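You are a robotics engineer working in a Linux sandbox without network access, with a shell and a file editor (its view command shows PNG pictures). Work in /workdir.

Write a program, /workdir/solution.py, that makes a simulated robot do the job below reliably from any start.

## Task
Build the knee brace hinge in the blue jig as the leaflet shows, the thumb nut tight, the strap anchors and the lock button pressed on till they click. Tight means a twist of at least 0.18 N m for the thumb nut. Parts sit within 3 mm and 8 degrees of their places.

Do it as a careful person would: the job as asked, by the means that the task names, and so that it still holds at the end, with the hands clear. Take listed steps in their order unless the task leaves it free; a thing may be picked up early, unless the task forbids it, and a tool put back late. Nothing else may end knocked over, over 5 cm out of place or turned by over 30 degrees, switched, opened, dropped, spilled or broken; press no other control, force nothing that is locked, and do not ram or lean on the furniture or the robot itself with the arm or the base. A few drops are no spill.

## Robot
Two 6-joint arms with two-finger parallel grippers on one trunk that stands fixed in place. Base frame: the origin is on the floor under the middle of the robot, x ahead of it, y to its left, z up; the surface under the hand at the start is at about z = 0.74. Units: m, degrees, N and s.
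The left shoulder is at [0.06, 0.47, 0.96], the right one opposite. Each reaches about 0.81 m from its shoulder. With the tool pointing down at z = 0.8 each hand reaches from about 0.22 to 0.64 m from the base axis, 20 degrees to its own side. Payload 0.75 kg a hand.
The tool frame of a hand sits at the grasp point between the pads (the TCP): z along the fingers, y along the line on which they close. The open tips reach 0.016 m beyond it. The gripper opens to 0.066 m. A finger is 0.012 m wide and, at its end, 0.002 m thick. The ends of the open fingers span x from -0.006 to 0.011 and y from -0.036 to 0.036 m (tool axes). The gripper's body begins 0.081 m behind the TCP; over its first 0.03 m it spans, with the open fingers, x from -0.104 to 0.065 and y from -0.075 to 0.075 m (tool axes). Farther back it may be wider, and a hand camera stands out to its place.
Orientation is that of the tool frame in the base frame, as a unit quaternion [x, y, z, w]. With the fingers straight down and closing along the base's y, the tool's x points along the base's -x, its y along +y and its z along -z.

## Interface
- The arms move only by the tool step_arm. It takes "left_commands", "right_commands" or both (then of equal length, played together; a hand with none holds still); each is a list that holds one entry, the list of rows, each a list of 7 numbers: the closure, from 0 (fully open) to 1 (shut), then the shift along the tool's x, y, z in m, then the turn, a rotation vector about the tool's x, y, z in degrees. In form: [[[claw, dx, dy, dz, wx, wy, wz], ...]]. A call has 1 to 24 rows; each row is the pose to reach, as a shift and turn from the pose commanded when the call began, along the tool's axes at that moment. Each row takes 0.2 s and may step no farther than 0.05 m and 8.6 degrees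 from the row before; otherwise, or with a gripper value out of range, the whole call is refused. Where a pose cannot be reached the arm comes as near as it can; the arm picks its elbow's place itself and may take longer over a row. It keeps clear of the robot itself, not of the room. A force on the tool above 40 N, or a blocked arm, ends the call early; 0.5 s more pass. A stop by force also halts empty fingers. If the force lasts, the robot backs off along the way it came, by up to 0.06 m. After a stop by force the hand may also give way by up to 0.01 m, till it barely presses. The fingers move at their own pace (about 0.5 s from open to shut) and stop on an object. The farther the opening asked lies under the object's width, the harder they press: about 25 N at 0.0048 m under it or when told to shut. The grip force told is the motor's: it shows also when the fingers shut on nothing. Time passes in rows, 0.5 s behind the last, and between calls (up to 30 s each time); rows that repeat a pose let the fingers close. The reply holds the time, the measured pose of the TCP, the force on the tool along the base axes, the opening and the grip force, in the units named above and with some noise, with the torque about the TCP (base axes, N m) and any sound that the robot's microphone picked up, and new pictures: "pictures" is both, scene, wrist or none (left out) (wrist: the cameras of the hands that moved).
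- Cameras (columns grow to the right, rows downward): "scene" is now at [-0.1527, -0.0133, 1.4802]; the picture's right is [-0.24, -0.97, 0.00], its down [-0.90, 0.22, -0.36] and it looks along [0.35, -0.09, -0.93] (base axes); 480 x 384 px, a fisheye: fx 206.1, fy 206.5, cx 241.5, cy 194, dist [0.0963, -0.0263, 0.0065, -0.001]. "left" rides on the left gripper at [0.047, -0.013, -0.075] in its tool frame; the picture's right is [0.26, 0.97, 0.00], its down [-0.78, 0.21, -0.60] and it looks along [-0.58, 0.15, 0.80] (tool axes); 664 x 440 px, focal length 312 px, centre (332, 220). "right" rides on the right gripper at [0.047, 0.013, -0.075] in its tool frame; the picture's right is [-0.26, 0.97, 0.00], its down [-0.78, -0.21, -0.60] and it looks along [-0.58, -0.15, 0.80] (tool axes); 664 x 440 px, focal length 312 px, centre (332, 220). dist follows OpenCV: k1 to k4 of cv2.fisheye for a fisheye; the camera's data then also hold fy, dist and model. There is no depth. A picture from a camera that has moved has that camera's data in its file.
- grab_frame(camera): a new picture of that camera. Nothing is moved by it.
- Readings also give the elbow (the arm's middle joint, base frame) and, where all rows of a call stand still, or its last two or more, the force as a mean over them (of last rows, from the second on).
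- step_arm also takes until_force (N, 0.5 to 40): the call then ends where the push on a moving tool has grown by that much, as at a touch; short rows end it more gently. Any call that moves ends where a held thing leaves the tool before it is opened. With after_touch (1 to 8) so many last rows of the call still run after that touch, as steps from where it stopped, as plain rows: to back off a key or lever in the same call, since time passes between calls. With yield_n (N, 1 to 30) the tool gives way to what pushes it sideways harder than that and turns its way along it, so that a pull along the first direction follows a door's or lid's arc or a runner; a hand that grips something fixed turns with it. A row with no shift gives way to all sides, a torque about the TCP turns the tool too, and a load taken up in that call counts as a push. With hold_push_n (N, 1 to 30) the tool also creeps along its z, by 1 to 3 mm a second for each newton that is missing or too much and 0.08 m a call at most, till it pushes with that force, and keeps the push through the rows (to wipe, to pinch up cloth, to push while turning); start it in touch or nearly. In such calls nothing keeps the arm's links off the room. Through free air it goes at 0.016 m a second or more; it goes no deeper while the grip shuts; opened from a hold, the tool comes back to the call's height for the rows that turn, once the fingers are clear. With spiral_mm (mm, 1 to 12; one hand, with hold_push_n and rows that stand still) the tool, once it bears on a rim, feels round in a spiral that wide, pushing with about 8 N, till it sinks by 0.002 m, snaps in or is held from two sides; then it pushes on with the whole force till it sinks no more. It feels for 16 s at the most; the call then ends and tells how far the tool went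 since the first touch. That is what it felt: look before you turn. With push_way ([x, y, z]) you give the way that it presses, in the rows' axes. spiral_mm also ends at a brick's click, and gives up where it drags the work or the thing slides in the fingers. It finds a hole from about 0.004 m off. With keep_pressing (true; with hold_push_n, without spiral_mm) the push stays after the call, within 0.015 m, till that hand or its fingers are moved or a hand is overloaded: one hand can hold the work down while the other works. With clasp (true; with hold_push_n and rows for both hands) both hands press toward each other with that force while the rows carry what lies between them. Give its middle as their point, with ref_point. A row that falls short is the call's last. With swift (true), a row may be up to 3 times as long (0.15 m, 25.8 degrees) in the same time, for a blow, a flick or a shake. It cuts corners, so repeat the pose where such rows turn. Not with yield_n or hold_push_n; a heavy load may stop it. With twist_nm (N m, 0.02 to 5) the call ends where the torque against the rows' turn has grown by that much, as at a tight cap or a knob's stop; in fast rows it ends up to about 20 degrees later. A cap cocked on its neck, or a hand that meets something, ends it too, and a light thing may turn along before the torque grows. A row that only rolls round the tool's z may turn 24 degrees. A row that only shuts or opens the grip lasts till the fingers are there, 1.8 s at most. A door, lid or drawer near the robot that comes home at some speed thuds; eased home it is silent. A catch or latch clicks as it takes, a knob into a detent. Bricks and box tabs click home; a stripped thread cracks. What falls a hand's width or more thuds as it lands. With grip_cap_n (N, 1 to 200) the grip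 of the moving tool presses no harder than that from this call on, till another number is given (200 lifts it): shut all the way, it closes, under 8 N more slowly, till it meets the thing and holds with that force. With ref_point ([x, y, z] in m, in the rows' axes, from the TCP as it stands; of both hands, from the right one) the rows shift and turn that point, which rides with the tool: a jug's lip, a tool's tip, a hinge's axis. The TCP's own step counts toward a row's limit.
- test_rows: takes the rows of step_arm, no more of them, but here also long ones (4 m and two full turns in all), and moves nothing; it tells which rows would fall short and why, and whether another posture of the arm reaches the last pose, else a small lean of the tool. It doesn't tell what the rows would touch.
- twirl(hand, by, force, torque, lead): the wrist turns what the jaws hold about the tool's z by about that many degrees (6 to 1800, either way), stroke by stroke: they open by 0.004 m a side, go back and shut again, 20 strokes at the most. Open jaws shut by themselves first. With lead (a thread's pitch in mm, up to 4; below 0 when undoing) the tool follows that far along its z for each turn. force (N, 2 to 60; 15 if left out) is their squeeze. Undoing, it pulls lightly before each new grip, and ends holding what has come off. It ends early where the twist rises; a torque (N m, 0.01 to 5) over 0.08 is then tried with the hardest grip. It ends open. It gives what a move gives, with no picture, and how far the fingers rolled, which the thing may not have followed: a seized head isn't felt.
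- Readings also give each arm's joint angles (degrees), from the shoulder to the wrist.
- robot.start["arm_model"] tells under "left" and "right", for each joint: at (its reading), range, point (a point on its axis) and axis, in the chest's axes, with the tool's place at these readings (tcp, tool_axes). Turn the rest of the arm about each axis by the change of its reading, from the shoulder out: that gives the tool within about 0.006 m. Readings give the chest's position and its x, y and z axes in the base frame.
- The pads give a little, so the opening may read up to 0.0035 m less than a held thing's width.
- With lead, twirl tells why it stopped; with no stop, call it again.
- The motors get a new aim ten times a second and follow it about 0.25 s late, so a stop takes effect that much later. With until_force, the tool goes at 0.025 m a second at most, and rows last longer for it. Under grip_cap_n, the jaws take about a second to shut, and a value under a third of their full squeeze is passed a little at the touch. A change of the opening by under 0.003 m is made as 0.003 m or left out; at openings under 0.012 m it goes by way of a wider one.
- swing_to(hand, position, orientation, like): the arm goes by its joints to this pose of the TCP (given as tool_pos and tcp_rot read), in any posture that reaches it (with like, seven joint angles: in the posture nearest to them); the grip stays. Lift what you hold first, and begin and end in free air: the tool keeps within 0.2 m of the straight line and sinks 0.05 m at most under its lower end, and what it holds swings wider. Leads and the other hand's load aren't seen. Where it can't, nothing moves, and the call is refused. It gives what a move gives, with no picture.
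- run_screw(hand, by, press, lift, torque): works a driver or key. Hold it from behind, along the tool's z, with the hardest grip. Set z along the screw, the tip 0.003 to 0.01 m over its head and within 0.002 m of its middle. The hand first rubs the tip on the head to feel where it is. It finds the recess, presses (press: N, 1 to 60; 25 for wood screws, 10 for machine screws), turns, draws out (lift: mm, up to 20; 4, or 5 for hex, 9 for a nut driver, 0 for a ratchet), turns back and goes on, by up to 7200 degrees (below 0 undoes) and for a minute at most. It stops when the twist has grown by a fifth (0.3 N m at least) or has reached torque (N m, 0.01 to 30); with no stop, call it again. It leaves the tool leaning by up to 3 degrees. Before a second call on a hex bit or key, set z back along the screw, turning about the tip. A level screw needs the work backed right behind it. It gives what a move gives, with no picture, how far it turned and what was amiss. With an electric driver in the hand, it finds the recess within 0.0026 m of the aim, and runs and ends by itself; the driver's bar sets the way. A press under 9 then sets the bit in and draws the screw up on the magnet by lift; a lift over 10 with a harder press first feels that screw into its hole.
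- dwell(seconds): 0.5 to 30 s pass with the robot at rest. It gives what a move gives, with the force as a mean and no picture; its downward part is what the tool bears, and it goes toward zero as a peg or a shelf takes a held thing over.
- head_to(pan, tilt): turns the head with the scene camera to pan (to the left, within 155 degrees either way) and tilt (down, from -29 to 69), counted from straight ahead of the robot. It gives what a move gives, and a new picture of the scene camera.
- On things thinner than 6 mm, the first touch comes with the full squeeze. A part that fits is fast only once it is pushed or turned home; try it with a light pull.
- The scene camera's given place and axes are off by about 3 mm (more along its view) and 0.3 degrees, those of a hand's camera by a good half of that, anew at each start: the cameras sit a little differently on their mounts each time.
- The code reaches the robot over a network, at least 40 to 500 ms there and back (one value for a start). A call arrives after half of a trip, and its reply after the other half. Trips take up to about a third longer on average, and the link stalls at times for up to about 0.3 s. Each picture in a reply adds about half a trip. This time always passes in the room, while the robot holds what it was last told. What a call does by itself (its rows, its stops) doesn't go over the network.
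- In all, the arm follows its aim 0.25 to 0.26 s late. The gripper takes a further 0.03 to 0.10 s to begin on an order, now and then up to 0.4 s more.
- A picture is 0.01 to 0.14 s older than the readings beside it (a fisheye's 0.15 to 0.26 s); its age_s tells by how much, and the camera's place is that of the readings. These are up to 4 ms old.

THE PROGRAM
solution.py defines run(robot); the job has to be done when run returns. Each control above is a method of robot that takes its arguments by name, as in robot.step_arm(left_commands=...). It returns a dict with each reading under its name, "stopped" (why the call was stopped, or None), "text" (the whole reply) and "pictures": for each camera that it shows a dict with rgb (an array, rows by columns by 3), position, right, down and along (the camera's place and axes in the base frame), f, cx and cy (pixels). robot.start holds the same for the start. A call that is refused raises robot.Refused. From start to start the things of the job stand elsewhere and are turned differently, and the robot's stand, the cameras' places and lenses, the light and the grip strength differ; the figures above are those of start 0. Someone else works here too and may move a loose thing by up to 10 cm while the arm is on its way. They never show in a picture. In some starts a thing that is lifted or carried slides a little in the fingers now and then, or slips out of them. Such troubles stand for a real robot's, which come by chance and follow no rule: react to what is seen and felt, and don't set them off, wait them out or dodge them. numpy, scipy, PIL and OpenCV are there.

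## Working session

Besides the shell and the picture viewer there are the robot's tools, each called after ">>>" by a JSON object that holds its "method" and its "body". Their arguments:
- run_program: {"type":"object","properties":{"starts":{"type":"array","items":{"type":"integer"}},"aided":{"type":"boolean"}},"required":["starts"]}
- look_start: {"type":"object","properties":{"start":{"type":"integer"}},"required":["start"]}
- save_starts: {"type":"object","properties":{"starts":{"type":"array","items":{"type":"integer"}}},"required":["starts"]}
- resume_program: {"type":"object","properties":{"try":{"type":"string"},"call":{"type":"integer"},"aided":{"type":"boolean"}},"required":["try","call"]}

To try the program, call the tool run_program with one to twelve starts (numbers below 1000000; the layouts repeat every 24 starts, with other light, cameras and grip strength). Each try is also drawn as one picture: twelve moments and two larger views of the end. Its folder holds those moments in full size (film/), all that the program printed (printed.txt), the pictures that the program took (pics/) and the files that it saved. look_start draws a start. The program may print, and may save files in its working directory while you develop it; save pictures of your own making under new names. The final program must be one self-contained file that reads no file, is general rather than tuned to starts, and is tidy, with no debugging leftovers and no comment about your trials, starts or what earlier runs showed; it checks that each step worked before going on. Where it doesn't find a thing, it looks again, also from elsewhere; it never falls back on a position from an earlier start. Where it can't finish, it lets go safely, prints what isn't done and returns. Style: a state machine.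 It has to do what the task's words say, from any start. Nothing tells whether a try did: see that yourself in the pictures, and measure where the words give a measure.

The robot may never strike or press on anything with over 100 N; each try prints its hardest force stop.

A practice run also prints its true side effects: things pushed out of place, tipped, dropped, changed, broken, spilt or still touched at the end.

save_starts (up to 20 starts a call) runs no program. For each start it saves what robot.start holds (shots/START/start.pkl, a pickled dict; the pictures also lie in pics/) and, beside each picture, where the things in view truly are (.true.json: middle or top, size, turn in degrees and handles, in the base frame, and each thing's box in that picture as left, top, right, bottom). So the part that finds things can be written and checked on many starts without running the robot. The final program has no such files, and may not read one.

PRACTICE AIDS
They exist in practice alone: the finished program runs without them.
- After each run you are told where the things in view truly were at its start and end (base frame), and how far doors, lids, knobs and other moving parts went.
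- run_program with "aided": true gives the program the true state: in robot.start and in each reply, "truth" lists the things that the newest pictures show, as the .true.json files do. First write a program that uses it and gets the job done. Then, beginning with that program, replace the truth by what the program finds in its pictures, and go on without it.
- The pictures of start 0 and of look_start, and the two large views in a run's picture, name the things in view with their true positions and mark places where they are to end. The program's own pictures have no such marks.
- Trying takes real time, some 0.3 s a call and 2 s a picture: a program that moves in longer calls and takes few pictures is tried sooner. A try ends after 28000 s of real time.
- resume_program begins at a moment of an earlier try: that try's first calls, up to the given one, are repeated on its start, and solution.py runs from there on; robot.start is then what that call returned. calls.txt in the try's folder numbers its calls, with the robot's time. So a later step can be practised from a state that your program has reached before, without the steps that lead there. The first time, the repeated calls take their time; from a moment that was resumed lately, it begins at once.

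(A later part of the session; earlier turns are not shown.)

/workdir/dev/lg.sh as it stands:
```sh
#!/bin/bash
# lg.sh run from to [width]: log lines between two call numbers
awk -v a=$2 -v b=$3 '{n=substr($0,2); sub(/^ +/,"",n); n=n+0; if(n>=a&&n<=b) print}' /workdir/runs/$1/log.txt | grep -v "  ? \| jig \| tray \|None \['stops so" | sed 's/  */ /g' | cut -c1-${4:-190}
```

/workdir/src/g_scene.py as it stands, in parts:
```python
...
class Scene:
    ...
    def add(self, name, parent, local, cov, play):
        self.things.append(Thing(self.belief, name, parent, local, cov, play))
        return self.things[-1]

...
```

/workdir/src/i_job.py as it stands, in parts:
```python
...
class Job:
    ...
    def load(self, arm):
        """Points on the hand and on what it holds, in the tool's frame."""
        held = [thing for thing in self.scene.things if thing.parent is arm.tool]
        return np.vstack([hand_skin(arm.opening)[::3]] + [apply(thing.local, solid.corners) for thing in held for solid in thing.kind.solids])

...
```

```bash
cd /workdir; cat src/c_vision.py
```

```text
# ---------------------------------------------------------------- pictures and edges

def table_white(rgb):
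    """The colour of the table: the bluer ones among the brightest greys."""
    colours = rgb[::4, ::4].reshape(-1, 3) + 1.0
    level = colours.mean(1)
    greys = colours[np.ptp(colours, axis=1) < 0.25 * level]
    greys = greys[greys.mean(1) > 0.75 * np.percentile(greys.mean(1), 97)] if len(greys) else colours
    blueness = greys[:, 2] / greys[:, 0]
    return np.median(greys[blueness >= np.percentile(blueness, 40)], 0)


class Shot:
    """A hand camera's picture with its colours scaled so that the table is white."""

    def __init__(self, picture, white):
        self.f = picture["f"]
        self.centre = np.array([picture["cx"], picture["cy"]]) - 0.5
        self.image = cv2.GaussianBlur(picture["rgb"].astype(np.float32) / np.float32(white), (0, 0), 0.6)
        self.size = np.array(self.image.shape[1::-1])
        self.slopes = None
        self.likenesses = {}

    def project(self, points):
        return points[..., :2] / np.maximum(points[..., 2:], 1e-4) * self.f + self.centre

    def rays(self, pixels):
        return np.c_[(pixels - self.centre) / self.f, np.ones(len(pixels))]

    def inside(self, pixels, margin=4):
        return ((pixels > margin) & (pixels < self.size - 1 - margin)).all(-1)

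    def colours(self, pixels):
        return cv2.remap(self.image, pixels.astype(np.float32), None, cv2.INTER_LINEAR, borderMode=cv2.BORDER_REPLICATE)

    def likeness(self, colour):
        """For every second pixel, how well it has this colour (0 to 1)."""
        if colour not in self.likenesses:
            offs = {c: self.image[::2, ::2] - COLOUR_MEAN[c] for c in (colour, COLOUR_INDEX["table"])}
            far = {c: (off @ COLOUR_WEIGHT[c] * off).sum(-1) for c, off in offs.items()}
            self.likenesses[colour] = (far[colour] <= far[COLOUR_INDEX["table"]] + 1) / (1 + np.square(far[colour] / 10))
        return self.likenesses[colour]

    def slope_at(self, pixels):
        if self.slopes is None:
            soft = cv2.GaussianBlur(self.image, (0, 0), 1.5)
            self.slopes = np.dstack([cv2.Sobel(soft, -1, 1, 0, scale=0.5), cv2.Sobel(soft, -1, 0, 1, scale=0.5)])
        index = np.clip(np.rint(pixels).astype(int), 0, self.size - 1)
        return self.slopes[index[..., 1], index[..., 0]]


def contrast_table():
    """For each pair of colours: the direction that tells them apart best, scaled to 1, and how clear that is."""
    means = np.array([COLOURS[c][:3] for c in COLOURS])
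    covs = [np.outer(m, m) * COLOURS[c][3] ** 2 + np.outer(m - m.mean(), m - m.mean()) * 0.15 ** 2
            + np.eye(3) * (0.02 + 0.03 * m.mean()) ** 2 for c, m in zip(COLOURS, means)]
    way, clear = np.zeros((len(means), len(means), 3)), np.zeros((len(means), len(means)))
    for i, j in itertools.permutations(range(len(means)), 2):
        direction = np.linalg.solve(covs[i] + covs[j], means[i] - means[j])
        strength = direction @ (means[i] - means[j]) + 1e-9
        way[i, j] = direction / strength
        noise = 0.012 * norm(way[i, j])
        clear[i, j] = min(1.0, np.sqrt(strength) / 2.5, 0.08 / noise) if strength > 0.8 else 0.0
    return means, np.linalg.inv(covs), way, clear


COLOUR_INDEX = {name: i for i, name in enumerate(COLOURS)}
COLOUR_MEAN, COLOUR_WEIGHT, COLOUR_WAY, COLOUR_CLEAR = contrast_table()


class Sketch:
    """How a list of (solids, pose in the camera) would appear in a shot."""

    def __init__(self, shot, things):
        self.shot = shot
        self.things = things
        self.pieces = []
        for owner, (solids, place) in enumerate(things):
            for solid in solids:
                corners = apply(place, solid.corners)
                ahead = np.flatnonzero(corners[:, 2] > 0.004)
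                if len(ahead) < 3:
                    continue
                pixels = shot.project(corners[ahead])
                low, high = pixels.min(0), pixels.max(0)
                if len(ahead) < len(corners):
                    low, high = low - 2000, high + 2000
                if (high > 0).all() and (low < shot.size).all():
                    self.pieces.append((owner, solid, ahead, pixels, low, high))
        self.colours = np.array([COLOUR_INDEX[p[1].colour] for p in self.pieces] + [COLOUR_INDEX["unknown"]])

    def cast(self, pixels):
        """Index of the piece that each pixel shows (-1 for none), and its depth."""
        rays = self.shot.rays(pixels)
        depth, hit = np.full(len(rays), np.inf), np.full(len(rays), -1)
        u, v = pixels[:, 0], pixels[:, 1]
        for k, (owner, solid, _, _, low, high) in enumerate(self.pieces):
            near = np.flatnonzero((u >= low[0]) & (u <= high[0]) & (v >= low[1]) & (v <= high[1]))
            if len(near):
                place = self.things[owner][1]
                normals = solid.planes[:, :3] @ place[:3, :3].T
                slope = rays[near] @ normals.T + 1e-12
                reach = (normals @ place[:3, 3] - solid.planes[:, 3]) / slope
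                enter = np.where(slope < 0, reach, 0).max(1)
                leave = np.where(slope > 0, reach, np.inf).min(1)
                first = (enter < leave) & (enter > 0) & (enter < depth[near])
                depth[near[first]], hit[near[first]] = enter[first], k
        return hit, depth

    def edges(self, spacing=4.0):
        """Points on the visible outlines of the first thing, where the colour should change."""
        found = [np.zeros((0, 6))]
        place = self.things[0][1]
        for k, (owner, solid, ahead, pixels, _, _) in enumerate(self.pieces):
            if owner > 0 or not solid.seen:
                continue
            hull = cv2.convexHull(pixels.astype(np.float32), returnPoints=False)[:, 0]
            after = np.roll(hull, -1)
            sides = pixels[after] - pixels[hull]
            lengths = np.linalg.norm(sides, axis=1) + 1e-9
            useful = np.minimum(lengths, 700)
            ends = np.cumsum(useful)
            at = np.arange(spacing / 2, ends[-1], spacing if ends[-1] < 700 else 2 * spacing)
            side = np.searchsorted(ends, at)
            part = 1 - (ends[side] - at) / useful[side]
            first, second = ahead[hull[side]], ahead[after[side]]
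            depths = apply(place, solid.corners)[:, 2]
            part = part * depths[first] / (part * depths[first] + (1 - part) * depths[second])
            points = solid.corners[first] * (1 - part[:, None]) + solid.corners[second] * part[:, None]
            normals = (sides / lengths[:, None])[side][:, ::-1] * [1, -1]
            found.append(np.c_[np.full(len(at), k), points, normals])
        found = np.vstack(found)
        found = found[self.shot.inside(self.shot.project(apply(place, found[:, 1:4])))]
        piece, points, normals = found[:, 0].astype(int), apply(place, found[:, 1:4]), found[:, 4:]
        offsets = np.array([-2.5, -0.4, 0.4, 2.5, -6.0, 6.0])
        hit, depth = self.cast((self.shot.project(points) + offsets[:, None, None] * normals).reshape(-1, 2))
        hit, depth = hit.reshape(6, -1), depth.reshape(6, -1)
        colour = self.colours[hit]
        finger = colour == COLOUR_INDEX["finger"]
        keep = (hit[1] == piece) & (colour[2] == colour[3]) & (COLOUR_CLEAR[colour[1], colour[2]] > 0)
        keep &= (colour[0] == colour[1]) | (COLOUR_CLEAR[colour[0], colour[1]] < 0.5)
        keep &= depth[2] > points[:, 2] - 0.002
        keep &= finger[1] | ~(finger[2] | (finger & (depth < points[:, 2] + 0.004)).any(0))
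        return Edges(found[keep, 1:4], normals[keep], colour[1][keep], colour[2][keep])


Edges = namedtuple("Edges", "point normal inner outer")


def unlike(colours, index):
    """Squared distance of colours (points by samples by 3) from the colour expected at each point."""
    off = colours - COLOUR_MEAN[index][:, None]
    return (off @ COLOUR_WEIGHT[index] * off).sum(-1)


def find_edges(shot, edges, pixels, reach):
    """Along each normal: the offset of the best-fitting colour step, and how convincing it is (0 to 1)."""
    reach = np.broadcast_to(reach, len(pixels))
    span = int(np.ceil(reach.max())) + 4
    offsets = np.arange(-span, span + 0.1, 0.5)
    line = pixels[:, None] + offsets[:, None] * edges.normal[:, None]
    along = edges.normal[:, None, ::-1] * [1, -1]
    profile = (shot.colours(line) + shot.colours(line + along) + shot.colours(line - along)) / 3
    value = np.einsum("nkc,nc->nk", profile, COLOUR_WAY[edges.inner, edges.outer])
    step = (value[:, 2:-8] + value[:, 3:-7] - value[:, 7:-3] - value[:, 8:-2]) / 2
    offsets = offsets[5:-5]
    fitting = 1 / (1 + (unlike(profile[:, :-10], edges.inner) + unlike(profile[:, 10:], edges.outer)) / 25)
    peak = np.zeros(step.shape, bool)
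    peak[:, 1:-1] = (step[:, 1:-1] >= step[:, :-2]) & (step[:, 1:-1] > step[:, 2:])
    quality = np.clip(step / 0.45, 0, 1) * np.minimum(1.4 * fitting, 1) * peak * (step > 0.1)
    best = np.clip((quality * np.exp(-np.square(offsets / reach[:, None]))).argmax(1), 1, len(offsets) - 2)
    rows = np.arange(len(best))
    before, here, after = step[rows, best - 1], step[rows, best], step[rows, best + 1]
    fine = np.clip(0.5 * (before - after) / np.minimum(before - 2 * here + after, -1e-6), -0.5, 0.5)
    offset = offsets[best] + 0.5 * fine
    return offset, quality[rows, best] * (np.abs(offset) < 1.3 * reach)


def best_shift(shot, edges, pixels, reach):
    """The shift of the whole sketch, up to reach pixels, that lays its edges on the picture's."""
    pick = np.arange(0, len(pixels), max(1, len(pixels) // 250))
    pattern = -np.einsum("nd,nc->ndc", edges.normal[pick], COLOUR_WAY[edges.inner[pick], edges.outer[pick]]).reshape(-1, 6)
    steps = np.arange(-(reach // 2) * 2, reach + 1, 2.0)
    shifts = np.array(list(itertools.product(steps, steps)))
    response = np.einsum("snk,nk->sn", shot.slope_at(pixels[pick] + shifts[:, None]), pattern.astype(np.float32))
    score = np.clip(response, -0.2, 0.6) @ COLOUR_CLEAR[edges.inner[pick], edges.outer[pick]]
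    return shifts[(score * (1 - 0.15 * (shifts ** 2).sum(1) / reach ** 2)).argmax()]


def pixel_slopes(shot, points):
    """How the pixels of points (camera frame) move with a shift and a turn of them about the camera."""
    x, y, z = points.T
    zero = np.zeros(len(z))
    by_shift = (shot.f / z)[:, None, None] * np.stack([np.c_[zero + 1, zero, -x / z], np.c_[zero, zero + 1, -y / z]], 1)
    return np.concatenate([by_shift, np.cross(points[:, None], by_shift)], 2)


# place: the thing's pose in the camera. A step d from there costs d' weight d / 2 - pull' d.
# support: the share of its edges that the picture bears out. count: how many of those there are.
Fit = namedtuple("Fit", "place weight pull support count")


def fit_thing(shot, solids, start, prior, others, carried=()):
    """Lay a thing's edges on the picture, from the pose start with covariance prior. Carried things move with it."""
    place, stiffness = start, np.linalg.inv(prior)
    edges, reach = None, None
    for stage, narrowing in enumerate((None, 1.0, 0.8, 0.55, 0.35, 0.2)):
        if stage in (0, 4) or norm(gap(place, sketched)[:3]) > 0.002 or norm(gap(place, sketched)[3:]) > 0.03:
            sketched = place
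            edges = Sketch(shot, [(solids, place)] + [(s, place @ p) for s, p in carried] + others).edges()
        if len(edges.point) < 10:
            return Fit(place, np.zeros((6, 6)), np.zeros(6), 0.0, 0.0)
        points = apply(place, edges.point)
        pixels = shot.project(points)
        slopes = pixel_slopes(shot, points) @ lever(-place[:3, 3])
        if stage == 0:
            mean = slopes.mean(0)
            doubt = mean @ prior @ mean.T
            reach = min(11.0, 3 * np.sqrt(np.einsum("ndi,ij,ndj->", slopes, prior, slopes) / len(pixels) / 2))
            if np.trace(doubt) > 8:
                shift = best_shift(shot, edges, pixels, min(70, 2.2 * np.sqrt(np.trace(doubt))))
                place = nudge(place, prior @ mean.T @ np.linalg.solve(doubt + np.eye(2), shift))
                off_mean = slopes - mean
                reach = min(reach, 4 + 2.5 * np.sqrt(np.einsum("ndi,ij,ndj->", off_mean, prior, off_mean) / len(pixels) / 2))
            continue
        now = max(2.5, reach * narrowing)
        offset, quality = find_edges(shot, edges, pixels, now)
        per_mm = shot.f * MM / points[:, 2]
        clear = COLOUR_CLEAR[edges.inner, edges.outer]
        noise = np.hypot(0.25 * now, 0.2 * per_mm)
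        weights = quality * clear / (noise ** 2 + offset ** 2)
        rows = np.c_[np.einsum("nd,ndk->nk", edges.normal, slopes), np.hypot(0.25, 0.1 * per_mm)]
        weight, pull = rows.T @ (rows * weights[:, None]), rows.T @ (weights * offset)
        swelling = weight[:6, 6] / (weight[6, 6] + 1)
        weight, pull = weight[:6, :6] - np.outer(swelling, weight[6, :6]), pull[:6] - swelling * pull[6]
        step = np.linalg.solve(weight + stiffness, pull + stiffness @ gap(start, place))
        place, pull = nudge(place, step), pull - weight @ step
    good = clear @ ((quality > 0.25) & (np.abs(offset - rows[:, :6] @ step) < 0.9 + 0.25 * per_mm))
    size = np.ptp(edges.point, axis=0).max() + 0.005
    softer = np.linalg.inv(np.eye(6) + weight @ spread(0.1 * MM, 0.15 * MM / size))
    return Fit(place, softer @ weight, softer @ pull, good / (clear.sum() + 2), good)


# ---------------------------------------------------------------- finding things

class Pattern:
    """Points on a thing's top with their colours, and points just beside it."""

    def __init__(self, solids):
        corners = np.vstack([solid.corners for solid in solids])
        cell = max(0.7 * MM, np.ptp(corners, axis=0).max() / 250)
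        origin = corners[:, :2].min(0) - 14 * cell
        owner = np.zeros((np.ptp(corners[:, :2], axis=0) / cell + 29).astype(int)[::-1], np.uint8)
        solids = sorted(solids, key=lambda solid: solid.corners[:, 2].max())
        for k, solid in enumerate(solids):
            fill_hull(owner, (solid.corners[:, :2] - origin) / cell, k + 1)
        tops = np.array([0] + [solid.corners[:, 2].max() for solid in solids])
        colours = np.array([0] + [COLOUR_INDEX[solid.colour] for solid in solids])

        def some(mask, count):
            cells = np.argwhere(mask)
            cells = cells[np.random.default_rng(0).permutation(len(cells))[:count]]
            return cells[:, ::-1] * cell + origin, owner[tuple(cells.T)]

        inner, which = some((owner > 0) & (grown(owner, 2) == 255 - grown(255 - owner, 2)), 70)
        self.inner, self.colours = np.c_[inner, tops[which]], colours[which]
        self.main = np.bincount(self.colours).argmax()
        beside = some((grown(owner, 8) > 0) & (grown(owner, 4) == 0), 40)[0]
        self.beside = [np.c_[beside, np.full(len(beside), z)] for z in (0, np.median(self.inner[:, 2]))]


def spot(shot, camera, hidden, pattern, places, yaws):
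    """Of upright poses at these places and yaws, the best-looking ones that lie apart, as (score, pose)."""
    view = inverse(camera)

    def sample(points, colour):
        pixels = shot.project(points)
        index = np.clip(pixels / 2, 0, np.array(hidden.shape[::-1]) - 1).astype(int)
        unseen = hidden[index[..., 1], index[..., 0]] | ~shot.inside(pixels, 1) | (points[..., 2] < 0.02)
        return np.where(unseen, 0.25, shot.likeness(colour)[index[..., 1], index[..., 0]])

    centres = apply(view, places)
    probes = pattern.inner[pattern.colours == pattern.main][:12] @ view[:3, :3].T
    likely = sample(centres[:, None] + probes, pattern.main).mean(1) > 0.33
    places, centres = places[likely], centres[likely]
    scores = np.zeros((len(places), len(yaws)))
    for k, yaw in enumerate(yaws):
        axes = (view[:3, :3] @ rot_z(yaw)).T
        for colour in np.unique(pattern.colours):
            scores[:, k] += sample(centres[:, None] + pattern.inner[pattern.colours == colour] @ axes, colour).sum(1)
        spill = np.minimum(*[sample(centres[:, None] + points @ axes, pattern.main) for points in pattern.beside])
        scores[:, k] = scores[:, k] / len(pattern.inner) - spill.mean(1)
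    found = []
    while len(found) < 5 and scores.size and scores.max() > 0.3:
        at, k = np.unravel_index(scores.argmax(), scores.shape)
        found.append((scores[at, k], pose(places[at], rot_z(yaws[k]))))
        scores[np.linalg.norm(places - places[at], axis=1) < 0.022] = 0
    return found


def find_board(picture, board, tint):
    """The pose of the bluish (tint 1) or brownish (-1) oblong board in the head's picture, or None."""
    cell, white = 0.003, table_white(picture["rgb"])
    low, high = board.corners.min(0), board.corners.max(0)
    size = (np.rint((high - low)[1::-1] / cell / 2).astype(int) * 2 + 1)
    lens = np.array([[picture["f"], 0, picture["cx"] - 0.5], [0, picture["fy"], picture["cy"] - 0.5], [0, 0, 1]])
    cells = np.dstack(np.meshgrid(np.arange(-90, 91), np.arange(-170, 171), [0], indexing="ij")) * cell
    best = (0.35, None)
    for yaw in np.arange(-20, 20.5, 1) * DEG:
        places = apply(pose([0.55, 0, TABLE_Z + 0.7 * high[2]], rot_z(yaw)), cells)
        seen = apply(inverse(picture_pose(picture)), places)
        pixels = cv2.fisheye.distortPoints(seen[..., :2] / seen[..., 2:], lens, np.array(picture["dist"], float))
        colours = cv2.remap(picture["rgb"], pixels.astype(np.float32), None, cv2.INTER_LINEAR) / white
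        tinted = np.clip(tint * (colours[..., 2] - colours[..., 0]) / 0.25 - 0.2, 0, 1)
        inner, outer = (cv2.boxFilter(tinted, -1, tuple(s.tolist()), normalize=False) for s in (size, size + 12))
        score = (inner - 1.5 * (outer - inner)) / size.prod()
        if score.max() > best[0]:
            centre = places[np.unravel_index(score.argmax(), score.shape)] - rot_z(yaw) @ (low + high) / 2
            best = (score.max(), pose([*centre[:2], TABLE_Z], rot_z(yaw)))
    return best[1]


def picture_pose(picture):
    axes = np.array([picture["right"], picture["down"], picture["along"]]).T
    return pose(picture["position"], Rotation.from_matrix(axes).as_matrix())
```

```bash
cd /workdir; dev/lg.sh 025_start3 773 882 170
```

```text
[773 1181.0] == choose step 15 cpu 6 at 03:16:01
[773 1181.0] plan button left cost 5.4 tilt 35 drop 0.0 relay False width 22 skew 0
[773 1181.0] == pick step 15 cpu 6 at 03:16:01
[776 1191.9] left button 0.86 n62 d [-0.5 1.4 0.1 -0. -0. -0.4] s 0 | seen [431.7 12.8 747.3] true [0.431, 0.009] foot 0.748 yaw -19.0 tilt 0
[777 1194.9] hover: miss [-2.3 -0.7 9.3] [ 0.2 -0. 0. ] F [-2. -2. 1.] open 33.7
[778 1194.9] left button 0.80 n75 d [ 0.2 -0.1 0.1 -0. 0. 0. ] s 1 | seen [431.9 12.6 747.4] true [0.431, 0.009] foot 0.748 yaw -19.0 tilt 0
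[779 1196.6] glide: miss [-2.7 -1.7 5.3] [0.1 0.1 0.1] F [-1. -4. 1.] open 33.7
[780 1197.7] glide: miss [-1.6 -0.1 2.9] [0.2 0. 0.1] F [-1. -3. 1.] open 33.7
[781 1198.7] glide: miss [0. 0. 1.] [0.3 0.1 0. ] F [-1. -3. 1.] open 33.7
[782 1199.6] glide: miss [0.1 0.2 0. ] [0.3 0.1 0.1] F [-2. -4. 1.] open 33.7
[782 1199.6] grasp: miss [0.1 0.2 0. ] [0.3 0.1 0.1] F [-2. -4. 1.] open 33.7
[783 1201.0] opening 20.7 of 22
[784 1202.7] == place step 15 cpu 7 at 03:16:39
[787 1211.3] left thigh bar 0.68 n89 d [-0.1 0.3 -0.2 0. 0.1 0.3] s 6 | seen [596.1 15. 771.1] true [0.592, 0.113] foot 0.771 yaw -90.0 tilt 0
[787 1211.3] left button 0.97 n72 d [-0.8 0.1 0.5 0.5 0.1 0.1] s 2 | seen [565.7 69.4 807. ] true [0.564, 0.064] foot 0.807 yaw 90.0 tilt 0
[788 1214.0] hover: miss [-2.5 0.9 12.4] [ 0.1 0.2 -0.2] F [-4. 3. 0.] open 20.7
[789 1214.0] left thigh bar 0.74 n123 d [-0. -0.3 -0.3 0.1 0.2 0.2] s 3 | seen [596. 14.6 771. ] true [0.592, 0.113] foot 0.771 yaw -90.0 tilt 0
[789 1214.0] left button 0.92 n70 d [-0.6 0. 0.3 0.3 0.1 0.4] s 1 | seen [592.5 70.6 794.5] true [0.591, 0.066] foot 0.794 yaw 90.0 tilt 1
[790 1215.7] glide: miss [-1.3 -0.2 8. ] [-0. 0.1 -0.3] F [-3. 4. 0.] open 20.7
[791 1216.9] glide: miss [-0.8 0.3 3.2] [ 0.1 0.2 -0.4] F [-5. 4. 1.] open 20.7
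[792 1217.9] glide: miss [-0.8 0.1 1.5] [ 0.1 0.2 -0.4] F [-3. 3. 0.] open 20.7
[793 1218.8] glide: miss [ 0.2 -0.4 -0.1] [-0. 0.2 -0.4] F [-3. 4. 0.] open 20.7
[794 1220.2] sink 8.4: miss [ 1. -0.8 5.8] [-0.2 0. -0.4] F [-6. 4. 4.] open 20.7
[795 1221.3] sink 5.8: miss [ 1. -1. 5.7] [-0.1 -0. -0.3] F [-5. 4. 4.] open 20.7
[796 1222.5] sink 5.7: miss [ 1. -1.1 5.6] [-0.1 0. -0.5] F [-6. 4. 4.] open 20.7
[797 1222.5] left button 0.88 n65 d [-0.9 -0.2 0.5 0.1 -0. -0. ] s 1 | seen [595.1 68.4 779.3] true [0.595, 0.064] foot 0.778 yaw 90.0 tilt 1
[797 1222.5] entered 0 at 6.1 tilt 0.1: miss [-0. -1.3 6.1] [-0. -0.1 -0.4] F [-6. 4. 4.] open 20.7
[800 1227.2] left thigh bar 0.68 n91 d [ 0.5 -0.2 0.2 -0. 0.1 -0.1] s 2 | seen [596.5 14.5 771.4] true [0.594, 0.113] foot 0.771 yaw -90.0 tilt 0
[800 1227.2] left button 0.91 n70 d [ 0.2 0.1 -0.1 0.4 0.2 0.3] s 0 | seen [564.6 67.5 804.4] true [0.564, 0.063] foot 0.804 yaw 90.0 tilt 1
[801 1230.0] hover: miss [-1.9 -1.1 11.9] [ 0. -0. -0.2] F [-2. 3. 0.] open 20.7
[802 1230.0] left thigh bar 0.73 n124 d [ 0.1 -0.3 -0.2 0.1 0.1 0.2] s 1 | seen [596.6 14.3 771.1] true [0.594, 0.113] foot 0.771 yaw -90.0 tilt 0
[802 1230.0] left button 0.85 n62 d [-0.6 -0.1 0.2 -0.3 0.2 -0.2] s 1 | seen [592.8 68.2 793.9] true [0.593, 0.063] foot 0.793 yaw 89.0 tilt 1
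[803 1231.7] glide: miss [-2.5 0. 5.9] [-0.1 0.3 -0.7] F [-3. 3. 1.] open 20.7
[804 1232.8] glide: miss [-1.4 0.8 0.9] [ 0. 0.4 -0.5] F [-4. 2. 0.] open 20.7
[805 1235.0] hover: miss [-2.3 0.6 9.5] [ 0.1 -0.2 0.1] F [-4. 3. 1.] open 20.7
[806 1236.2] glide: miss [-2.5 1. 4.1] [ 0.3 0. -0.1] F [-3. 4. 0.] open 20.7
[807 1237.3] glide: miss [-0.1 -0.5 0.3] [ 0.1 -0.1 0. ] F [-4. 3. 1.] open 20.7
[808 1238.7] sink 8.8: miss [ 0.7 -1.2 6.7] [ 0. -0.2 -0. ] F [-6. 4. 5.] open 20.7
[809 1239.8] sink 6.7: miss [ 0.7 -1.3 6.6] [ 0. -0.2 -0. ] F [-8. 5. 5.] open 20.7
[810 1239.8] left button 0.80 n59 d [ 0.9 0.2 0.1 0.7 -2.9 0.3] s 3 | seen [596.8 68. 779.8] true [0.595, 0.063] foot 0.779 yaw 90.0 tilt 1
[810 1239.8] entered 0 at 6.7 tilt 3.0: miss [ 1.3 -1.4 6.7] [ 0.5 -2.9 0.2] F [-8. 5. 5.] open 20.7
[813 1244.5] left thigh bar 0.73 n91 d [ 0.1 0. 0.1 -0. 0.1 -0. ] s 0 | seen [596.7 14.4 771.4] true [0.594, 0.113] foot 0.771 yaw -90.0 tilt 0
[813 1244.5] left button 0.88 n66 d [ 0.1 0.1 -0.3 0.5 1.5 0.1] s 1 | seen [564.2 68.4 803.8] true [0.563, 0.063] foot 0.803 yaw 89.0 tilt 3
[814 1247.3] hover: miss [-3.7 0.4 10.8] [ 0.1 0.2 -0.1] F [-4. 3. 1.] open 20.7
[815 1247.3] left thigh bar 0.74 n121 d [ 0. -0. -0.2 -0. 0.1 -0. ] s 0 | seen [596.7 14.4 771.1] true [0.594, 0.113] foot 0.771 yaw -90.0 tilt 0
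[815 1247.3] left button 0.87 n65 d [-0.8 -0.1 0.2 -0.3 1. 0.3] s 3 | seen [589.7 69.6 792.8] true [0.589, 0.065] foot 0.791 yaw 90.0 tilt 2
[816 1249.1] glide: miss [-1.9 1.3 6.3] [0.1 0.7 0.1] F [-4. 4. 1.] open 20.7
[817 1250.3] glide: miss [-0.3 0.2 2.6] [-0. 0.8 0.1] F [-4. 4. 1.] open 20.7
[818 1251.2] glide: miss [-0.3 0.2 1.1] [0.1 0.8 0.1] F [-4. 3. 0.] open 20.7
[819 1252.2] glide: miss [ 0.2 -0.1 -0.4] [0.1 0.8 0.1] F [-3. 4. 0.] open 20.7
[820 1253.5] sink 8.1: miss [ 1.4 -0.6 6.1] [ 0. 0.4 -0.1] F [-9. 7. 6.] open 20.7
[821 1254.7] sink 6.1: miss [ 1.4 -0.7 5.9] [ 0. 0.4 -0.1] F [-8. 5. 3.] open 20.7
[822 1254.7] left button 0.85 n64 d [-0.8 -0.1 0.3 -0.1 0.7 0.3] s 1 | seen [594.5 68.2 779.2] true [0.595, 0.063] foot 0.777 yaw 89.0 tilt 2
[822 1254.7] entered 0 at 6.0 tilt 1.1: miss [ 0.4 -1.2 6. ] [-0.2 1.1 0.2] F [-8. 5. 3.] open 20.7
[825 1259.3] left thigh bar 0.69 n94 d [ 0.1 0.1 -0. -0. 0.1 -0.1] s 0 | seen [596.7 14.5 771.2] true [0.594, 0.113] foot 0.771 yaw -90.0 tilt 0
[825 1259.3] left button 0.87 n65 d [ 0.6 0. -0.2 -0.4 -0.1 -0.2] s 0 | seen [564.7 68.8 802.9] true [0.564, 0.064] foot 0.802 yaw 89.0 tilt 1
[826 1262.2] hover: miss [-3.1 1.2 10.4] [ 0. 0.2 -0.2] F [-5. 4. 2.] open 20.7
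[827 1262.2] left thigh bar 0.72 n126 d [ 0. -0.2 -0.2 0.1 0. 0.1] s 1 | seen [596.7 14.2 771.1] true [0.594, 0.113] foot 0.771 yaw -90.0 tilt 0
[827 1262.2] left button 0.83 n62 d [-0.4 0. 0.2 0.4 -0. 0.1] s 1 | seen [593.8 70.5 792.3] true [0.594, 0.065] foot 0.791 yaw 89.0 tilt 1
[828 1263.8] glide: miss [-1.6 0.5 6.6] [ 0.2 0.2 -0.1] F [-4. 4. 1.] open 20.7
[829 1265.0] glide: miss [-0.6 0.5 2. ] [ 0.2 0.2 -0.3] F [-4. 4. 2.] open 20.7
[830 1266.0] glide: miss [0. 0.1 0.7] [ 0.1 0.2 -0.2] F [-4. 4. 1.] open 20.7
[831 1267.3] sink 9.2: miss [ 2.1 -1.3 8.1] [-0.1 -0.4 -0.6] F [-4. 3. 5.] open 20.7
[832 1268.7] sink 8.1: miss [ 2.3 -1.4 8.1] [-0.1 -0.4 -0.6] F [-5. 4. 4.] open 20.7
[833 1268.7] left button 0.83 n60 d [ 1. 0.1 -0.5 -0.3 0.3 -0.1] s 1 | seen [600.7 68.1 780.8] true [0.599, 0.063] foot 0.78 yaw 89.0 tilt 1
[833 1268.7] entered 0 at 7.8 tilt 0.3: miss [ 3.1 -1.2 7.8] [-0.3 -0.1 -0.6] F [-5. 4. 4.] open 20.7
[836 1273.4] left thigh bar 0.69 n93 d [ 0. 0.1 0. -0.1 0. -0.1] s 0 | seen [596.7 14.4 771.3] true [0.594, 0.113] foot 0.771 yaw -90.0 tilt 0
[836 1273.4] left button 0.86 n66 d [-0.7 -0.1 0.2 -0. -0.1 -0.2] s 1 | seen [564.8 68. 805.1] true [0.564, 0.063] foot 0.805 yaw 89.0 tilt 1
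[837 1276.3] hover: miss [-2.8 1.2 9.3] [ 0.4 0.4 -0.5] F [-4. 4. 1.] open 20.7
[838 1276.3] left thigh bar 0.74 n126 d [ 0.2 -0.1 -0.2 0.1 0. 0.1] s 0 | seen [596.9 14.2 771. ] true [0.594, 0.113] foot 0.771 yaw -90.0 tilt 0
[838 1276.3] left button 0.85 n64 d [-0.3 0. 0.2 -0. 0.2 0.2] s 0 | seen [592.6 71.7 791.2] true [0.592, 0.067] foot 0.79 yaw 89.0 tilt 1
[839 1278.0] glide: miss [-1.6 -0.1 5.4] [ 0.2 0.4 -0.4] F [-4. 3. 0.] open 20.7
[840 1279.2] glide: miss [-0.7 -0.1 0.9] [ 0.3 0.5 -0.4] F [-3. 2. 0.] open 20.7
[841 1280.2] glide: miss [ 0.3 -0.5 -0.6] [ 0.1 0.4 -0.3] F [-5. 4. 2.] open 20.7
[842 1281.5] sink 7.9: miss [ 2.3 -2.1 8.3] [-0.1 -0.1 -0.6] F [-2. 3. 4.] open 20.7
[843 1282.9] sink 8.3: miss [ 2.4 -2.1 8.2] [-0.1 -0.2 -0.6] F [-3. 2. 4.] open 20.7
[844 1282.9] left button 0.89 n67 d [ 0.7 0.1 -0.2 -0.1 -0. -0.2] s 1 | seen [599. 68.6 781. ] true [0.598, 0.063] foot 0.78 yaw 89.0 tilt 1
[844 1282.9] entered 0 at 8.0 tilt 0.3: miss [ 3. -2.1 8. ] [-0.2 -0.2 -0.8] F [-3. 2. 4.] open 20.7
[847 1287.5] left thigh bar 0.67 n91 d [ 0.1 0.2 0.1 -0. 0.1 -0. ] s 0 | seen [596.8 14.4 771.3] true [0.594, 0.113] foot 0.771 yaw -90.0 tilt 0
[847 1287.5] left button 0.87 n66 d [-0.5 -0.1 0.1 -0. -0. -0. ] s 0 | seen [565.6 70.2 807.6] true [0.565, 0.065] foot 0.807 yaw 89.0 tilt 1
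[848 1290.2] hover: miss [-2.6 1.5 9.8] [ 0.3 0.5 -0.1] F [-4. 3. 1.] open 20.7
[849 1290.2] left thigh bar 0.73 n126 d [-0. -0.2 -0.2 0.1 -0. 0.1] s 1 | seen [596.8 14.2 771. ] true [0.594, 0.113] foot 0.771 yaw -90.0 tilt 0
[849 1290.2] left button 0.85 n62 d [-0.3 0. 0.2 0.1 -0.3 0.1] s 1 | seen [593. 69.3 791.9] true [0.593, 0.064] foot 0.791 yaw 89.0 tilt 1
[850 1292.0] glide: miss [-1.1 0.4 5.7] [ 0.3 0.1 -0.2] F [-4. 4. 1.] open 20.7
[851 1293.2] glide: miss [-1.1 0.3 1.7] [ 0.3 0.1 -0.3] F [-4. 4. 1.] open 20.7
[852 1294.1] glide: miss [-0.3 -0.1 -0.7] [ 0.2 0.1 -0.3] F [-4. 4. 0.] open 20.7
[853 1295.5] sink 7.8: miss [-0. -0.4 7.4] [ 0.3 -0. -0.3] F [-8. 5. 6.] open 20.7
[854 1296.8] sink 7.4: miss [ 0.2 -0.8 7.3] [ 0.3 -0. -0.3] F [-7. 6. 5.] open 20.7
[855 1296.8] left button 0.77 n56 d [ 1.1 0.1 0.1 0.4 -3.2 -0. ] s 4 | seen [597. 67.3 780.4] true [0.596, 0.062] foot 0.779 yaw 89.0 tilt 1
[855 1296.8] entered 0 at 7.4 tilt 3.1: miss [ 1. -0.6 7.4] [ 0.6 -3. -0.3] F [-7. 6. 5.] open 20.7
[858 1301.0] left thigh bar 0.74 n94 d [-0. 0.3 0.1 -0. 0. -0.1] s 0 | seen [596.7 14.6 771.3] true [0.594, 0.113] foot 0.771 yaw -90.0 tilt 0
[858 1301.0] left button 0.86 n65 d [-1.1 -0. -0. 0.3 2.8 0.7] s 3 | seen [565.1 67. 801.5] true [0.565, 0.062] foot 0.799 yaw 89.0 tilt 4
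[859 1303.9] hover: miss [ 0.2 -2.4 10.5] [0.2 0.1 0.1] F [-0. 0. 2.] open 20.7
[860 1303.9] left thigh bar 0.73 n123 d [-0. -0.2 -0.2 0.1 -0. 0.1] s 1 | seen [596.8 14.2 771.1] true [0.594, 0.113] foot 0.771 yaw -90.0 tilt 0
[860 1303.9] left button 0.83 n58 d [-0.3 -0.1 0.1 -1. 0.7 -0.8] s 2 | seen [592.8 66.7 792.2] true [0.593, 0.062] foot 0.791 yaw 89.0 tilt 2
[861 1305.7] glide: miss [ 0.2 -2. 6.6] [-0.5 0.4 -0.6] F [ 1. -1. -0.] open 20.7
[862 1306.8] glide: miss [0.7 0. 2. ] [-0.5 0.4 -0.6] F [ 1. -1. 1.] open 20.7
[863 1307.8] glide: miss [0.3 0.5 0.4] [-0.5 0.4 -0.5] F [ 1. -1. 1.] open 20.7
[864 1309.2] sink 8.9: miss [0.4 0.5 0.8] [-0.5 0.4 -0.6] F [ 0. -0. 1.] open 20.7
[865 1309.2] left button 0.88 n63 d [-0.4 -0. 0.1 0.2 0.6 0.5] s 0 | seen [593.1 69.8 774.1] true [0.593, 0.065] foot 0.773 yaw 89.0 tilt 2
[865 1309.2] entered 0 at 1.0 tilt 1.0: miss [0.2 0.6 1. ] [-0.4 0.9 -0.2] F [ 0. -0. 1.] open 20.7
[865 1309.2] == release step 15 cpu 11 at 03:22:34
[867 1312.4] == check step 15 cpu 11 at 03:22:45
[869 1315.0] left button 0.93 n61 d [-0.8 -0.5 -0.5 0. -0.2 -1.4] s 4 | seen [595.2 68.9 772.6] true [0.593, 0.064] foot 0.773 yaw 89.0 tilt 0
[869 1315.0] left thigh bar 0.71 n92 d [ 0. -0.1 -0.1 0. -0. -0.2] s 1 | seen [596.1 13.9 771.1] true [0.593, 0.112] foot 0.771 yaw -90.0 tilt 0
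[869 1315.0] sits button [-0.3 -0. -0.4] tilt 0.1 turned 1.1
[869 1315.0] == press step 15 cpu 11 at 03:22:58
[871 1319.3] left button 0.80 n68 d [ 0.1 -0.2 -0.4 -0. -0.1 -0.4] s 1 | seen [595.5 68.7 772.2] true [0.593, 0.064] foot 0.773 yaw 89.0 tilt 0
[872 1322.0] hover: miss [3.1 1.7 9.4] [-0.1 -0.3 -0. ] F [0. 1. 1.] open 13.3
[873 1323.2] glide: miss [1.4 1.3 3.9] [-0. -0.3 -0.3] F [2. 1. 1.] open 13.3
[874 1324.3] glide: miss [0.1 0.7 0.3] [-0. -0.3 -0.3] F [1. 0. 2.] open 13.3
[875 1325.3] sink 1.8: miss [0.3 0.6 1.8] [-0.1 -0.3 -0.2] F [-0. -0. 2.] open 13.3
[876 1326.3] sink 1.8: miss [0.2 0.5 1.6] [-0.1 -0.3 -0.2] F [-1. -0. 3.] open 13.3
[877 1328.9] ! step_arm None ['heard: snap']
[877 1328.9] pressed left 31: miss [ 1.8 0.3 -2.9] [-0.4 -5.2 -0.6] F [-6. 1. 25.] open 13.3
[878 1330.7] heal left [ -5. 4.9 -23.6 -0.7 -0.9 0.2]
[880 1333.8] heal left [-4.7 4. -7.9 0.9 0.7 -0.2]
[881 1333.8] left button 0.77 n61 d [-0.4 0.6 -2.9 0.1 -0.4 -0.2] s 7 | seen [594.9 69.4 769.6] true [0.591, 0.065] foot 0.772 yaw 88.0 tilt 0
[881 1333.8] clicked False height -3.6
[881 1333.8] == next_step step 15 cpu 11 at 03:24:16
[881 1333.8] == choose step 16 cpu 11 at 03:24:16
[881 1333.8] plan anchor left cost 2.3 tilt 15 drop 0.0 relay False width 28 skew 0
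[881 1333.8] == pick step 16 cpu 11 at 03:24:16
```

```bash
cd /workdir; cat dev/zoom.py; python3 - <<'E'
import pickle
C=pickle.load(open('runs/025_start3/calls.pkl','rb'))
seen=set()
for n,name,kw,r in C:
    T=r.get('truth')
    if not T: continue
    T=T.get('things',T) if isinstance(T,dict) else T
    for t in T:
        if t['name'] not in seen:
            seen.add(t['name']); print(n,{k:v for k,v in t.items() if k not in('box',)})
E
ls runs/025_start3/ov | head -50
```

```text
"""zoom.py run cols scale x0 y0 x1 y1 n... (raw=1 env for plain pictures) -> /tmp/a.png"""
import sys,glob,cv2,numpy as np
r=glob.glob(f'/workdir/runs/{sys.argv[1]}*')[0] if not sys.argv[1].startswith('/') else sys.argv[1]
cols=int(sys.argv[2]); s=float(sys.argv[3]); x0,y0,x1,y1=map(int,sys.argv[4:8]); ims=[]
for n in sys.argv[8:]:
    im=cv2.imread(f'{r}/ov/{int(n):03d}.jpg')
    if im is None: continue
    im=cv2.resize(im[y0:y1,x0:x1],None,fx=s,fy=s,interpolation=cv2.INTER_CUBIC); cv2.putText(im,n,(4,16),0,.6,(0,255,255),2); ims.append(im)
while len(ims)%cols: ims.append(ims[0]*0)
cv2.imwrite('/tmp/a.png',np.vstack([np.hstack(ims[i:i+cols]) for i in range(0,len(ims),cols)]))
726 {'name': 'round knee pad', 'centre': [0.593, 0.01, 0.757], 'size': [0.058, 0.058, 0.01], 'yaw': -154.0, 'tilt': 0, 'foot_top_z': [0.752, 0.762]}
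726 {'name': 'hinge hub', 'centre': [0.6, 0.01, 0.785], 'size': [0.058, 0.073, 0.046], 'yaw': -90.0, 'tilt': 0, 'foot_top_z': [0.762, 0.808]}
726 {'name': 'nylon washer', 'centre': [0.593, 0.01, 0.777], 'size': [0.026, 0.026, 0.003], 'yaw': -60.0, 'tilt': 0, 'foot_top_z': [0.775, 0.778]}
726 {'name': 'long thigh bar', 'centre': [0.592, 0.113, 0.778], 'size': [0.236, 0.028, 0.013], 'yaw': -90.0, 'tilt': 0, 'foot_top_z': [0.771, 0.784]}
726 {'name': 'short calf bar', 'centre': [0.592, -0.083, 0.78], 'size': [0.214, 0.028, 0.004], 'yaw': -90.0, 'tilt': 0, 'foot_top_z': [0.778, 0.783]}
726 {'name': 'angle plate', 'centre': [0.6, 0.01, 0.789], 'size': [0.058, 0.073, 0.008], 'yaw': -91.0, 'tilt': 0, 'foot_top_z': [0.785, 0.793]}
726 {'name': 'green stop pin', 'centre': [0.574, 0.02, 0.785], 'size': [0.012, 0.012, 0.035], 'yaw': -72.0, 'tilt': 0, 'foot_top_z': [0.768, 0.803]}
726 {'name': 'red stop pin', 'centre': [0.574, -0.001, 0.785], 'size': [0.012, 0.012, 0.035], 'yaw': -82.0, 'tilt': 0, 'foot_top_z': [0.768, 0.803]}
726 {'name': 'padded cuff', 'centre': [0.593, 0.204, 0.772], 'size': [0.05, 0.095, 0.026], 'yaw': -90.0, 'tilt': 0, 'foot_top_z': [0.759, 0.785]}
726 {'name': 'thumb nut', 'centre': [0.628, -0.289, 0.752], 'size': [0.036, 0.036, 0.024], 'yaw': -53.0, 'tilt': 0, 'foot_top_z': [0.74, 0.764]}
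726 {'name': 'lock button', 'centre': [0.665, -0.355, 0.747], 'size': [0.022, 0.034, 0.015], 'yaw': -51.0, 'tilt': 0, 'foot_top_z': [0.74, 0.755]}
729 {'name': 'strap anchor', 'centre': [0.55, 0.361, 0.747], 'size': [0.028, 0.052, 0.015], 'yaw': -116.0, 'tilt': 0, 'foot_top_z': [0.74, 0.755]}
1001.jpg
1012.jpg
1014.jpg
1016.jpg
1025.jpg
1027.jpg
1034.jpg
1038.jpg
1040.jpg
1052.jpg
729.jpg
731.jpg
739.jpg
741.jpg
747.jpg
751.jpg
753.jpg
755.jpg
766.jpg
776.jpg
778.jpg
787.jpg
789.jpg
797.jpg
800.jpg
802.jpg
810.jpg
813.jpg
815.jpg
822.jpg
825.jpg
827.jpg
833.jpg
836.jpg
838.jpg
844.jpg
847.jpg
849.jpg
855.jpg
858.jpg
860.jpg
865.jpg
869.jpg
871.jpg
881.jpg
883.jpg
885.jpg
893.jpg
895.jpg
902.jpg
```

```bash
cd /workdir; python3 dev/zoom.py 025_start3 2 3 200 60 460 260 789 797 844 865
```

```text
(no output)
```

View /tmp/a.png

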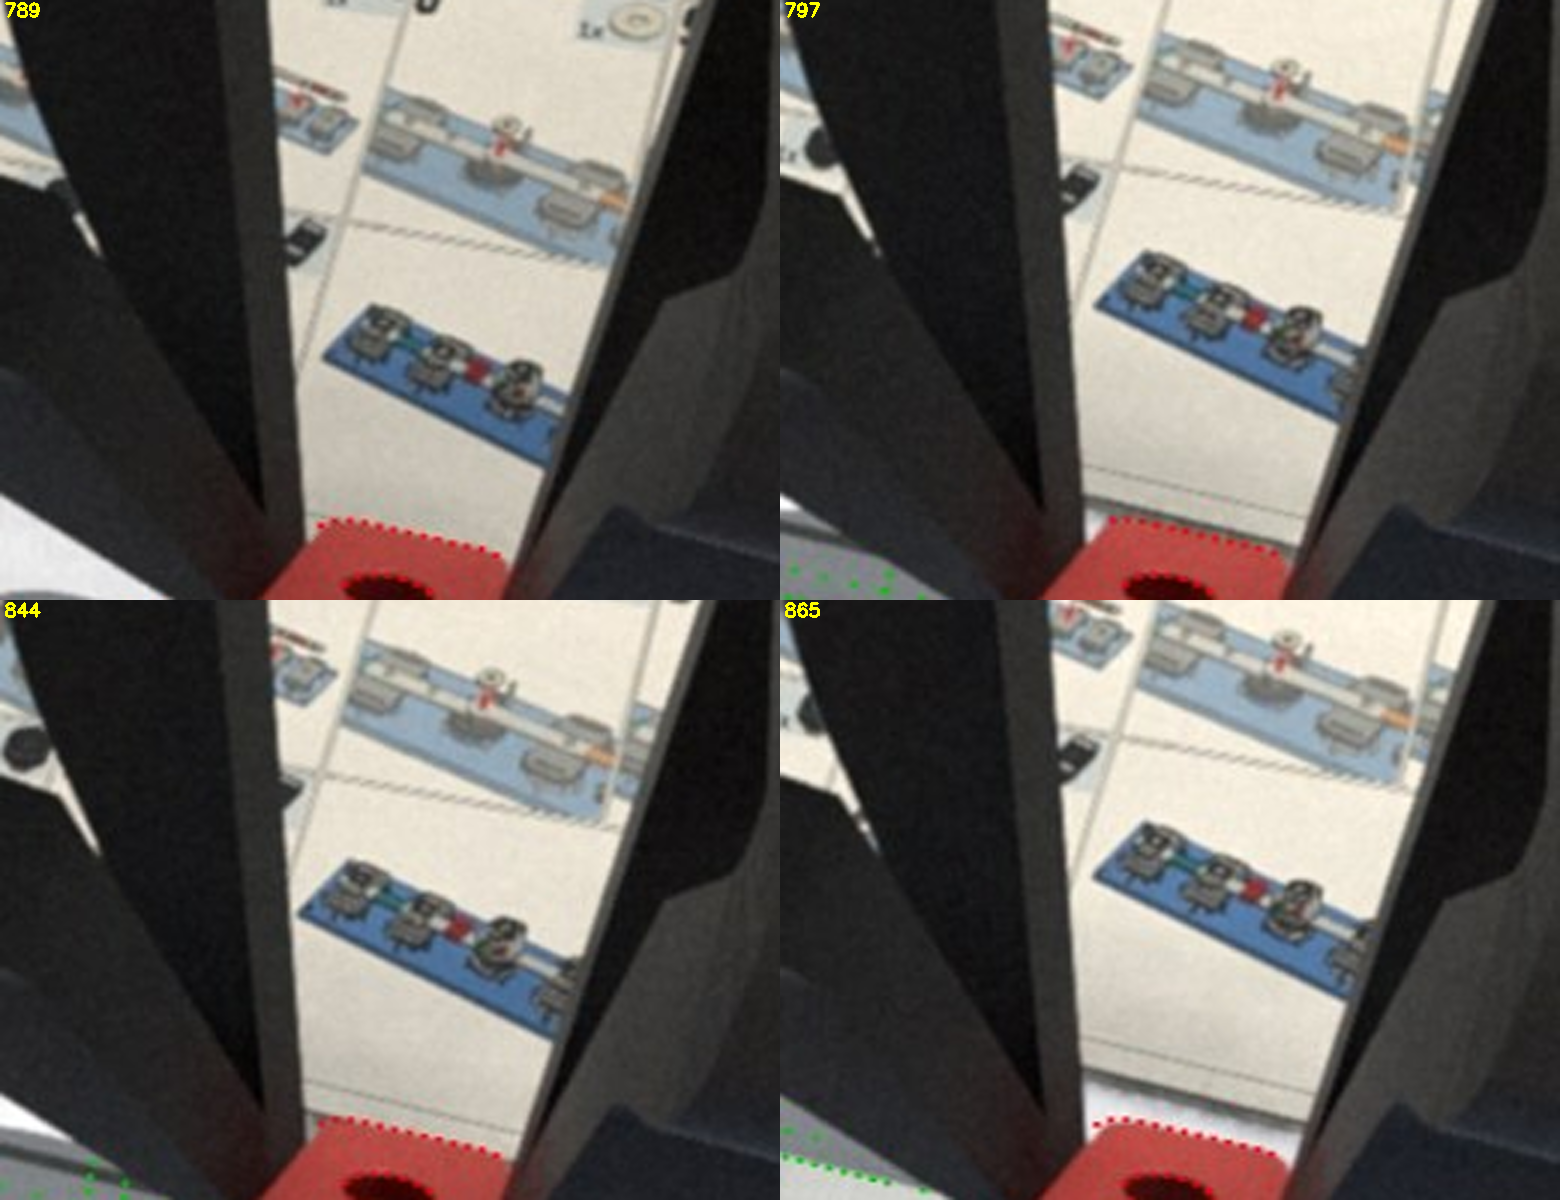

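```bash
cd /workdir; python3 dev/zoom.py 025_start3 2 3.4 210 215 420 385 789 797 844 865
```

```text
(no output)
```

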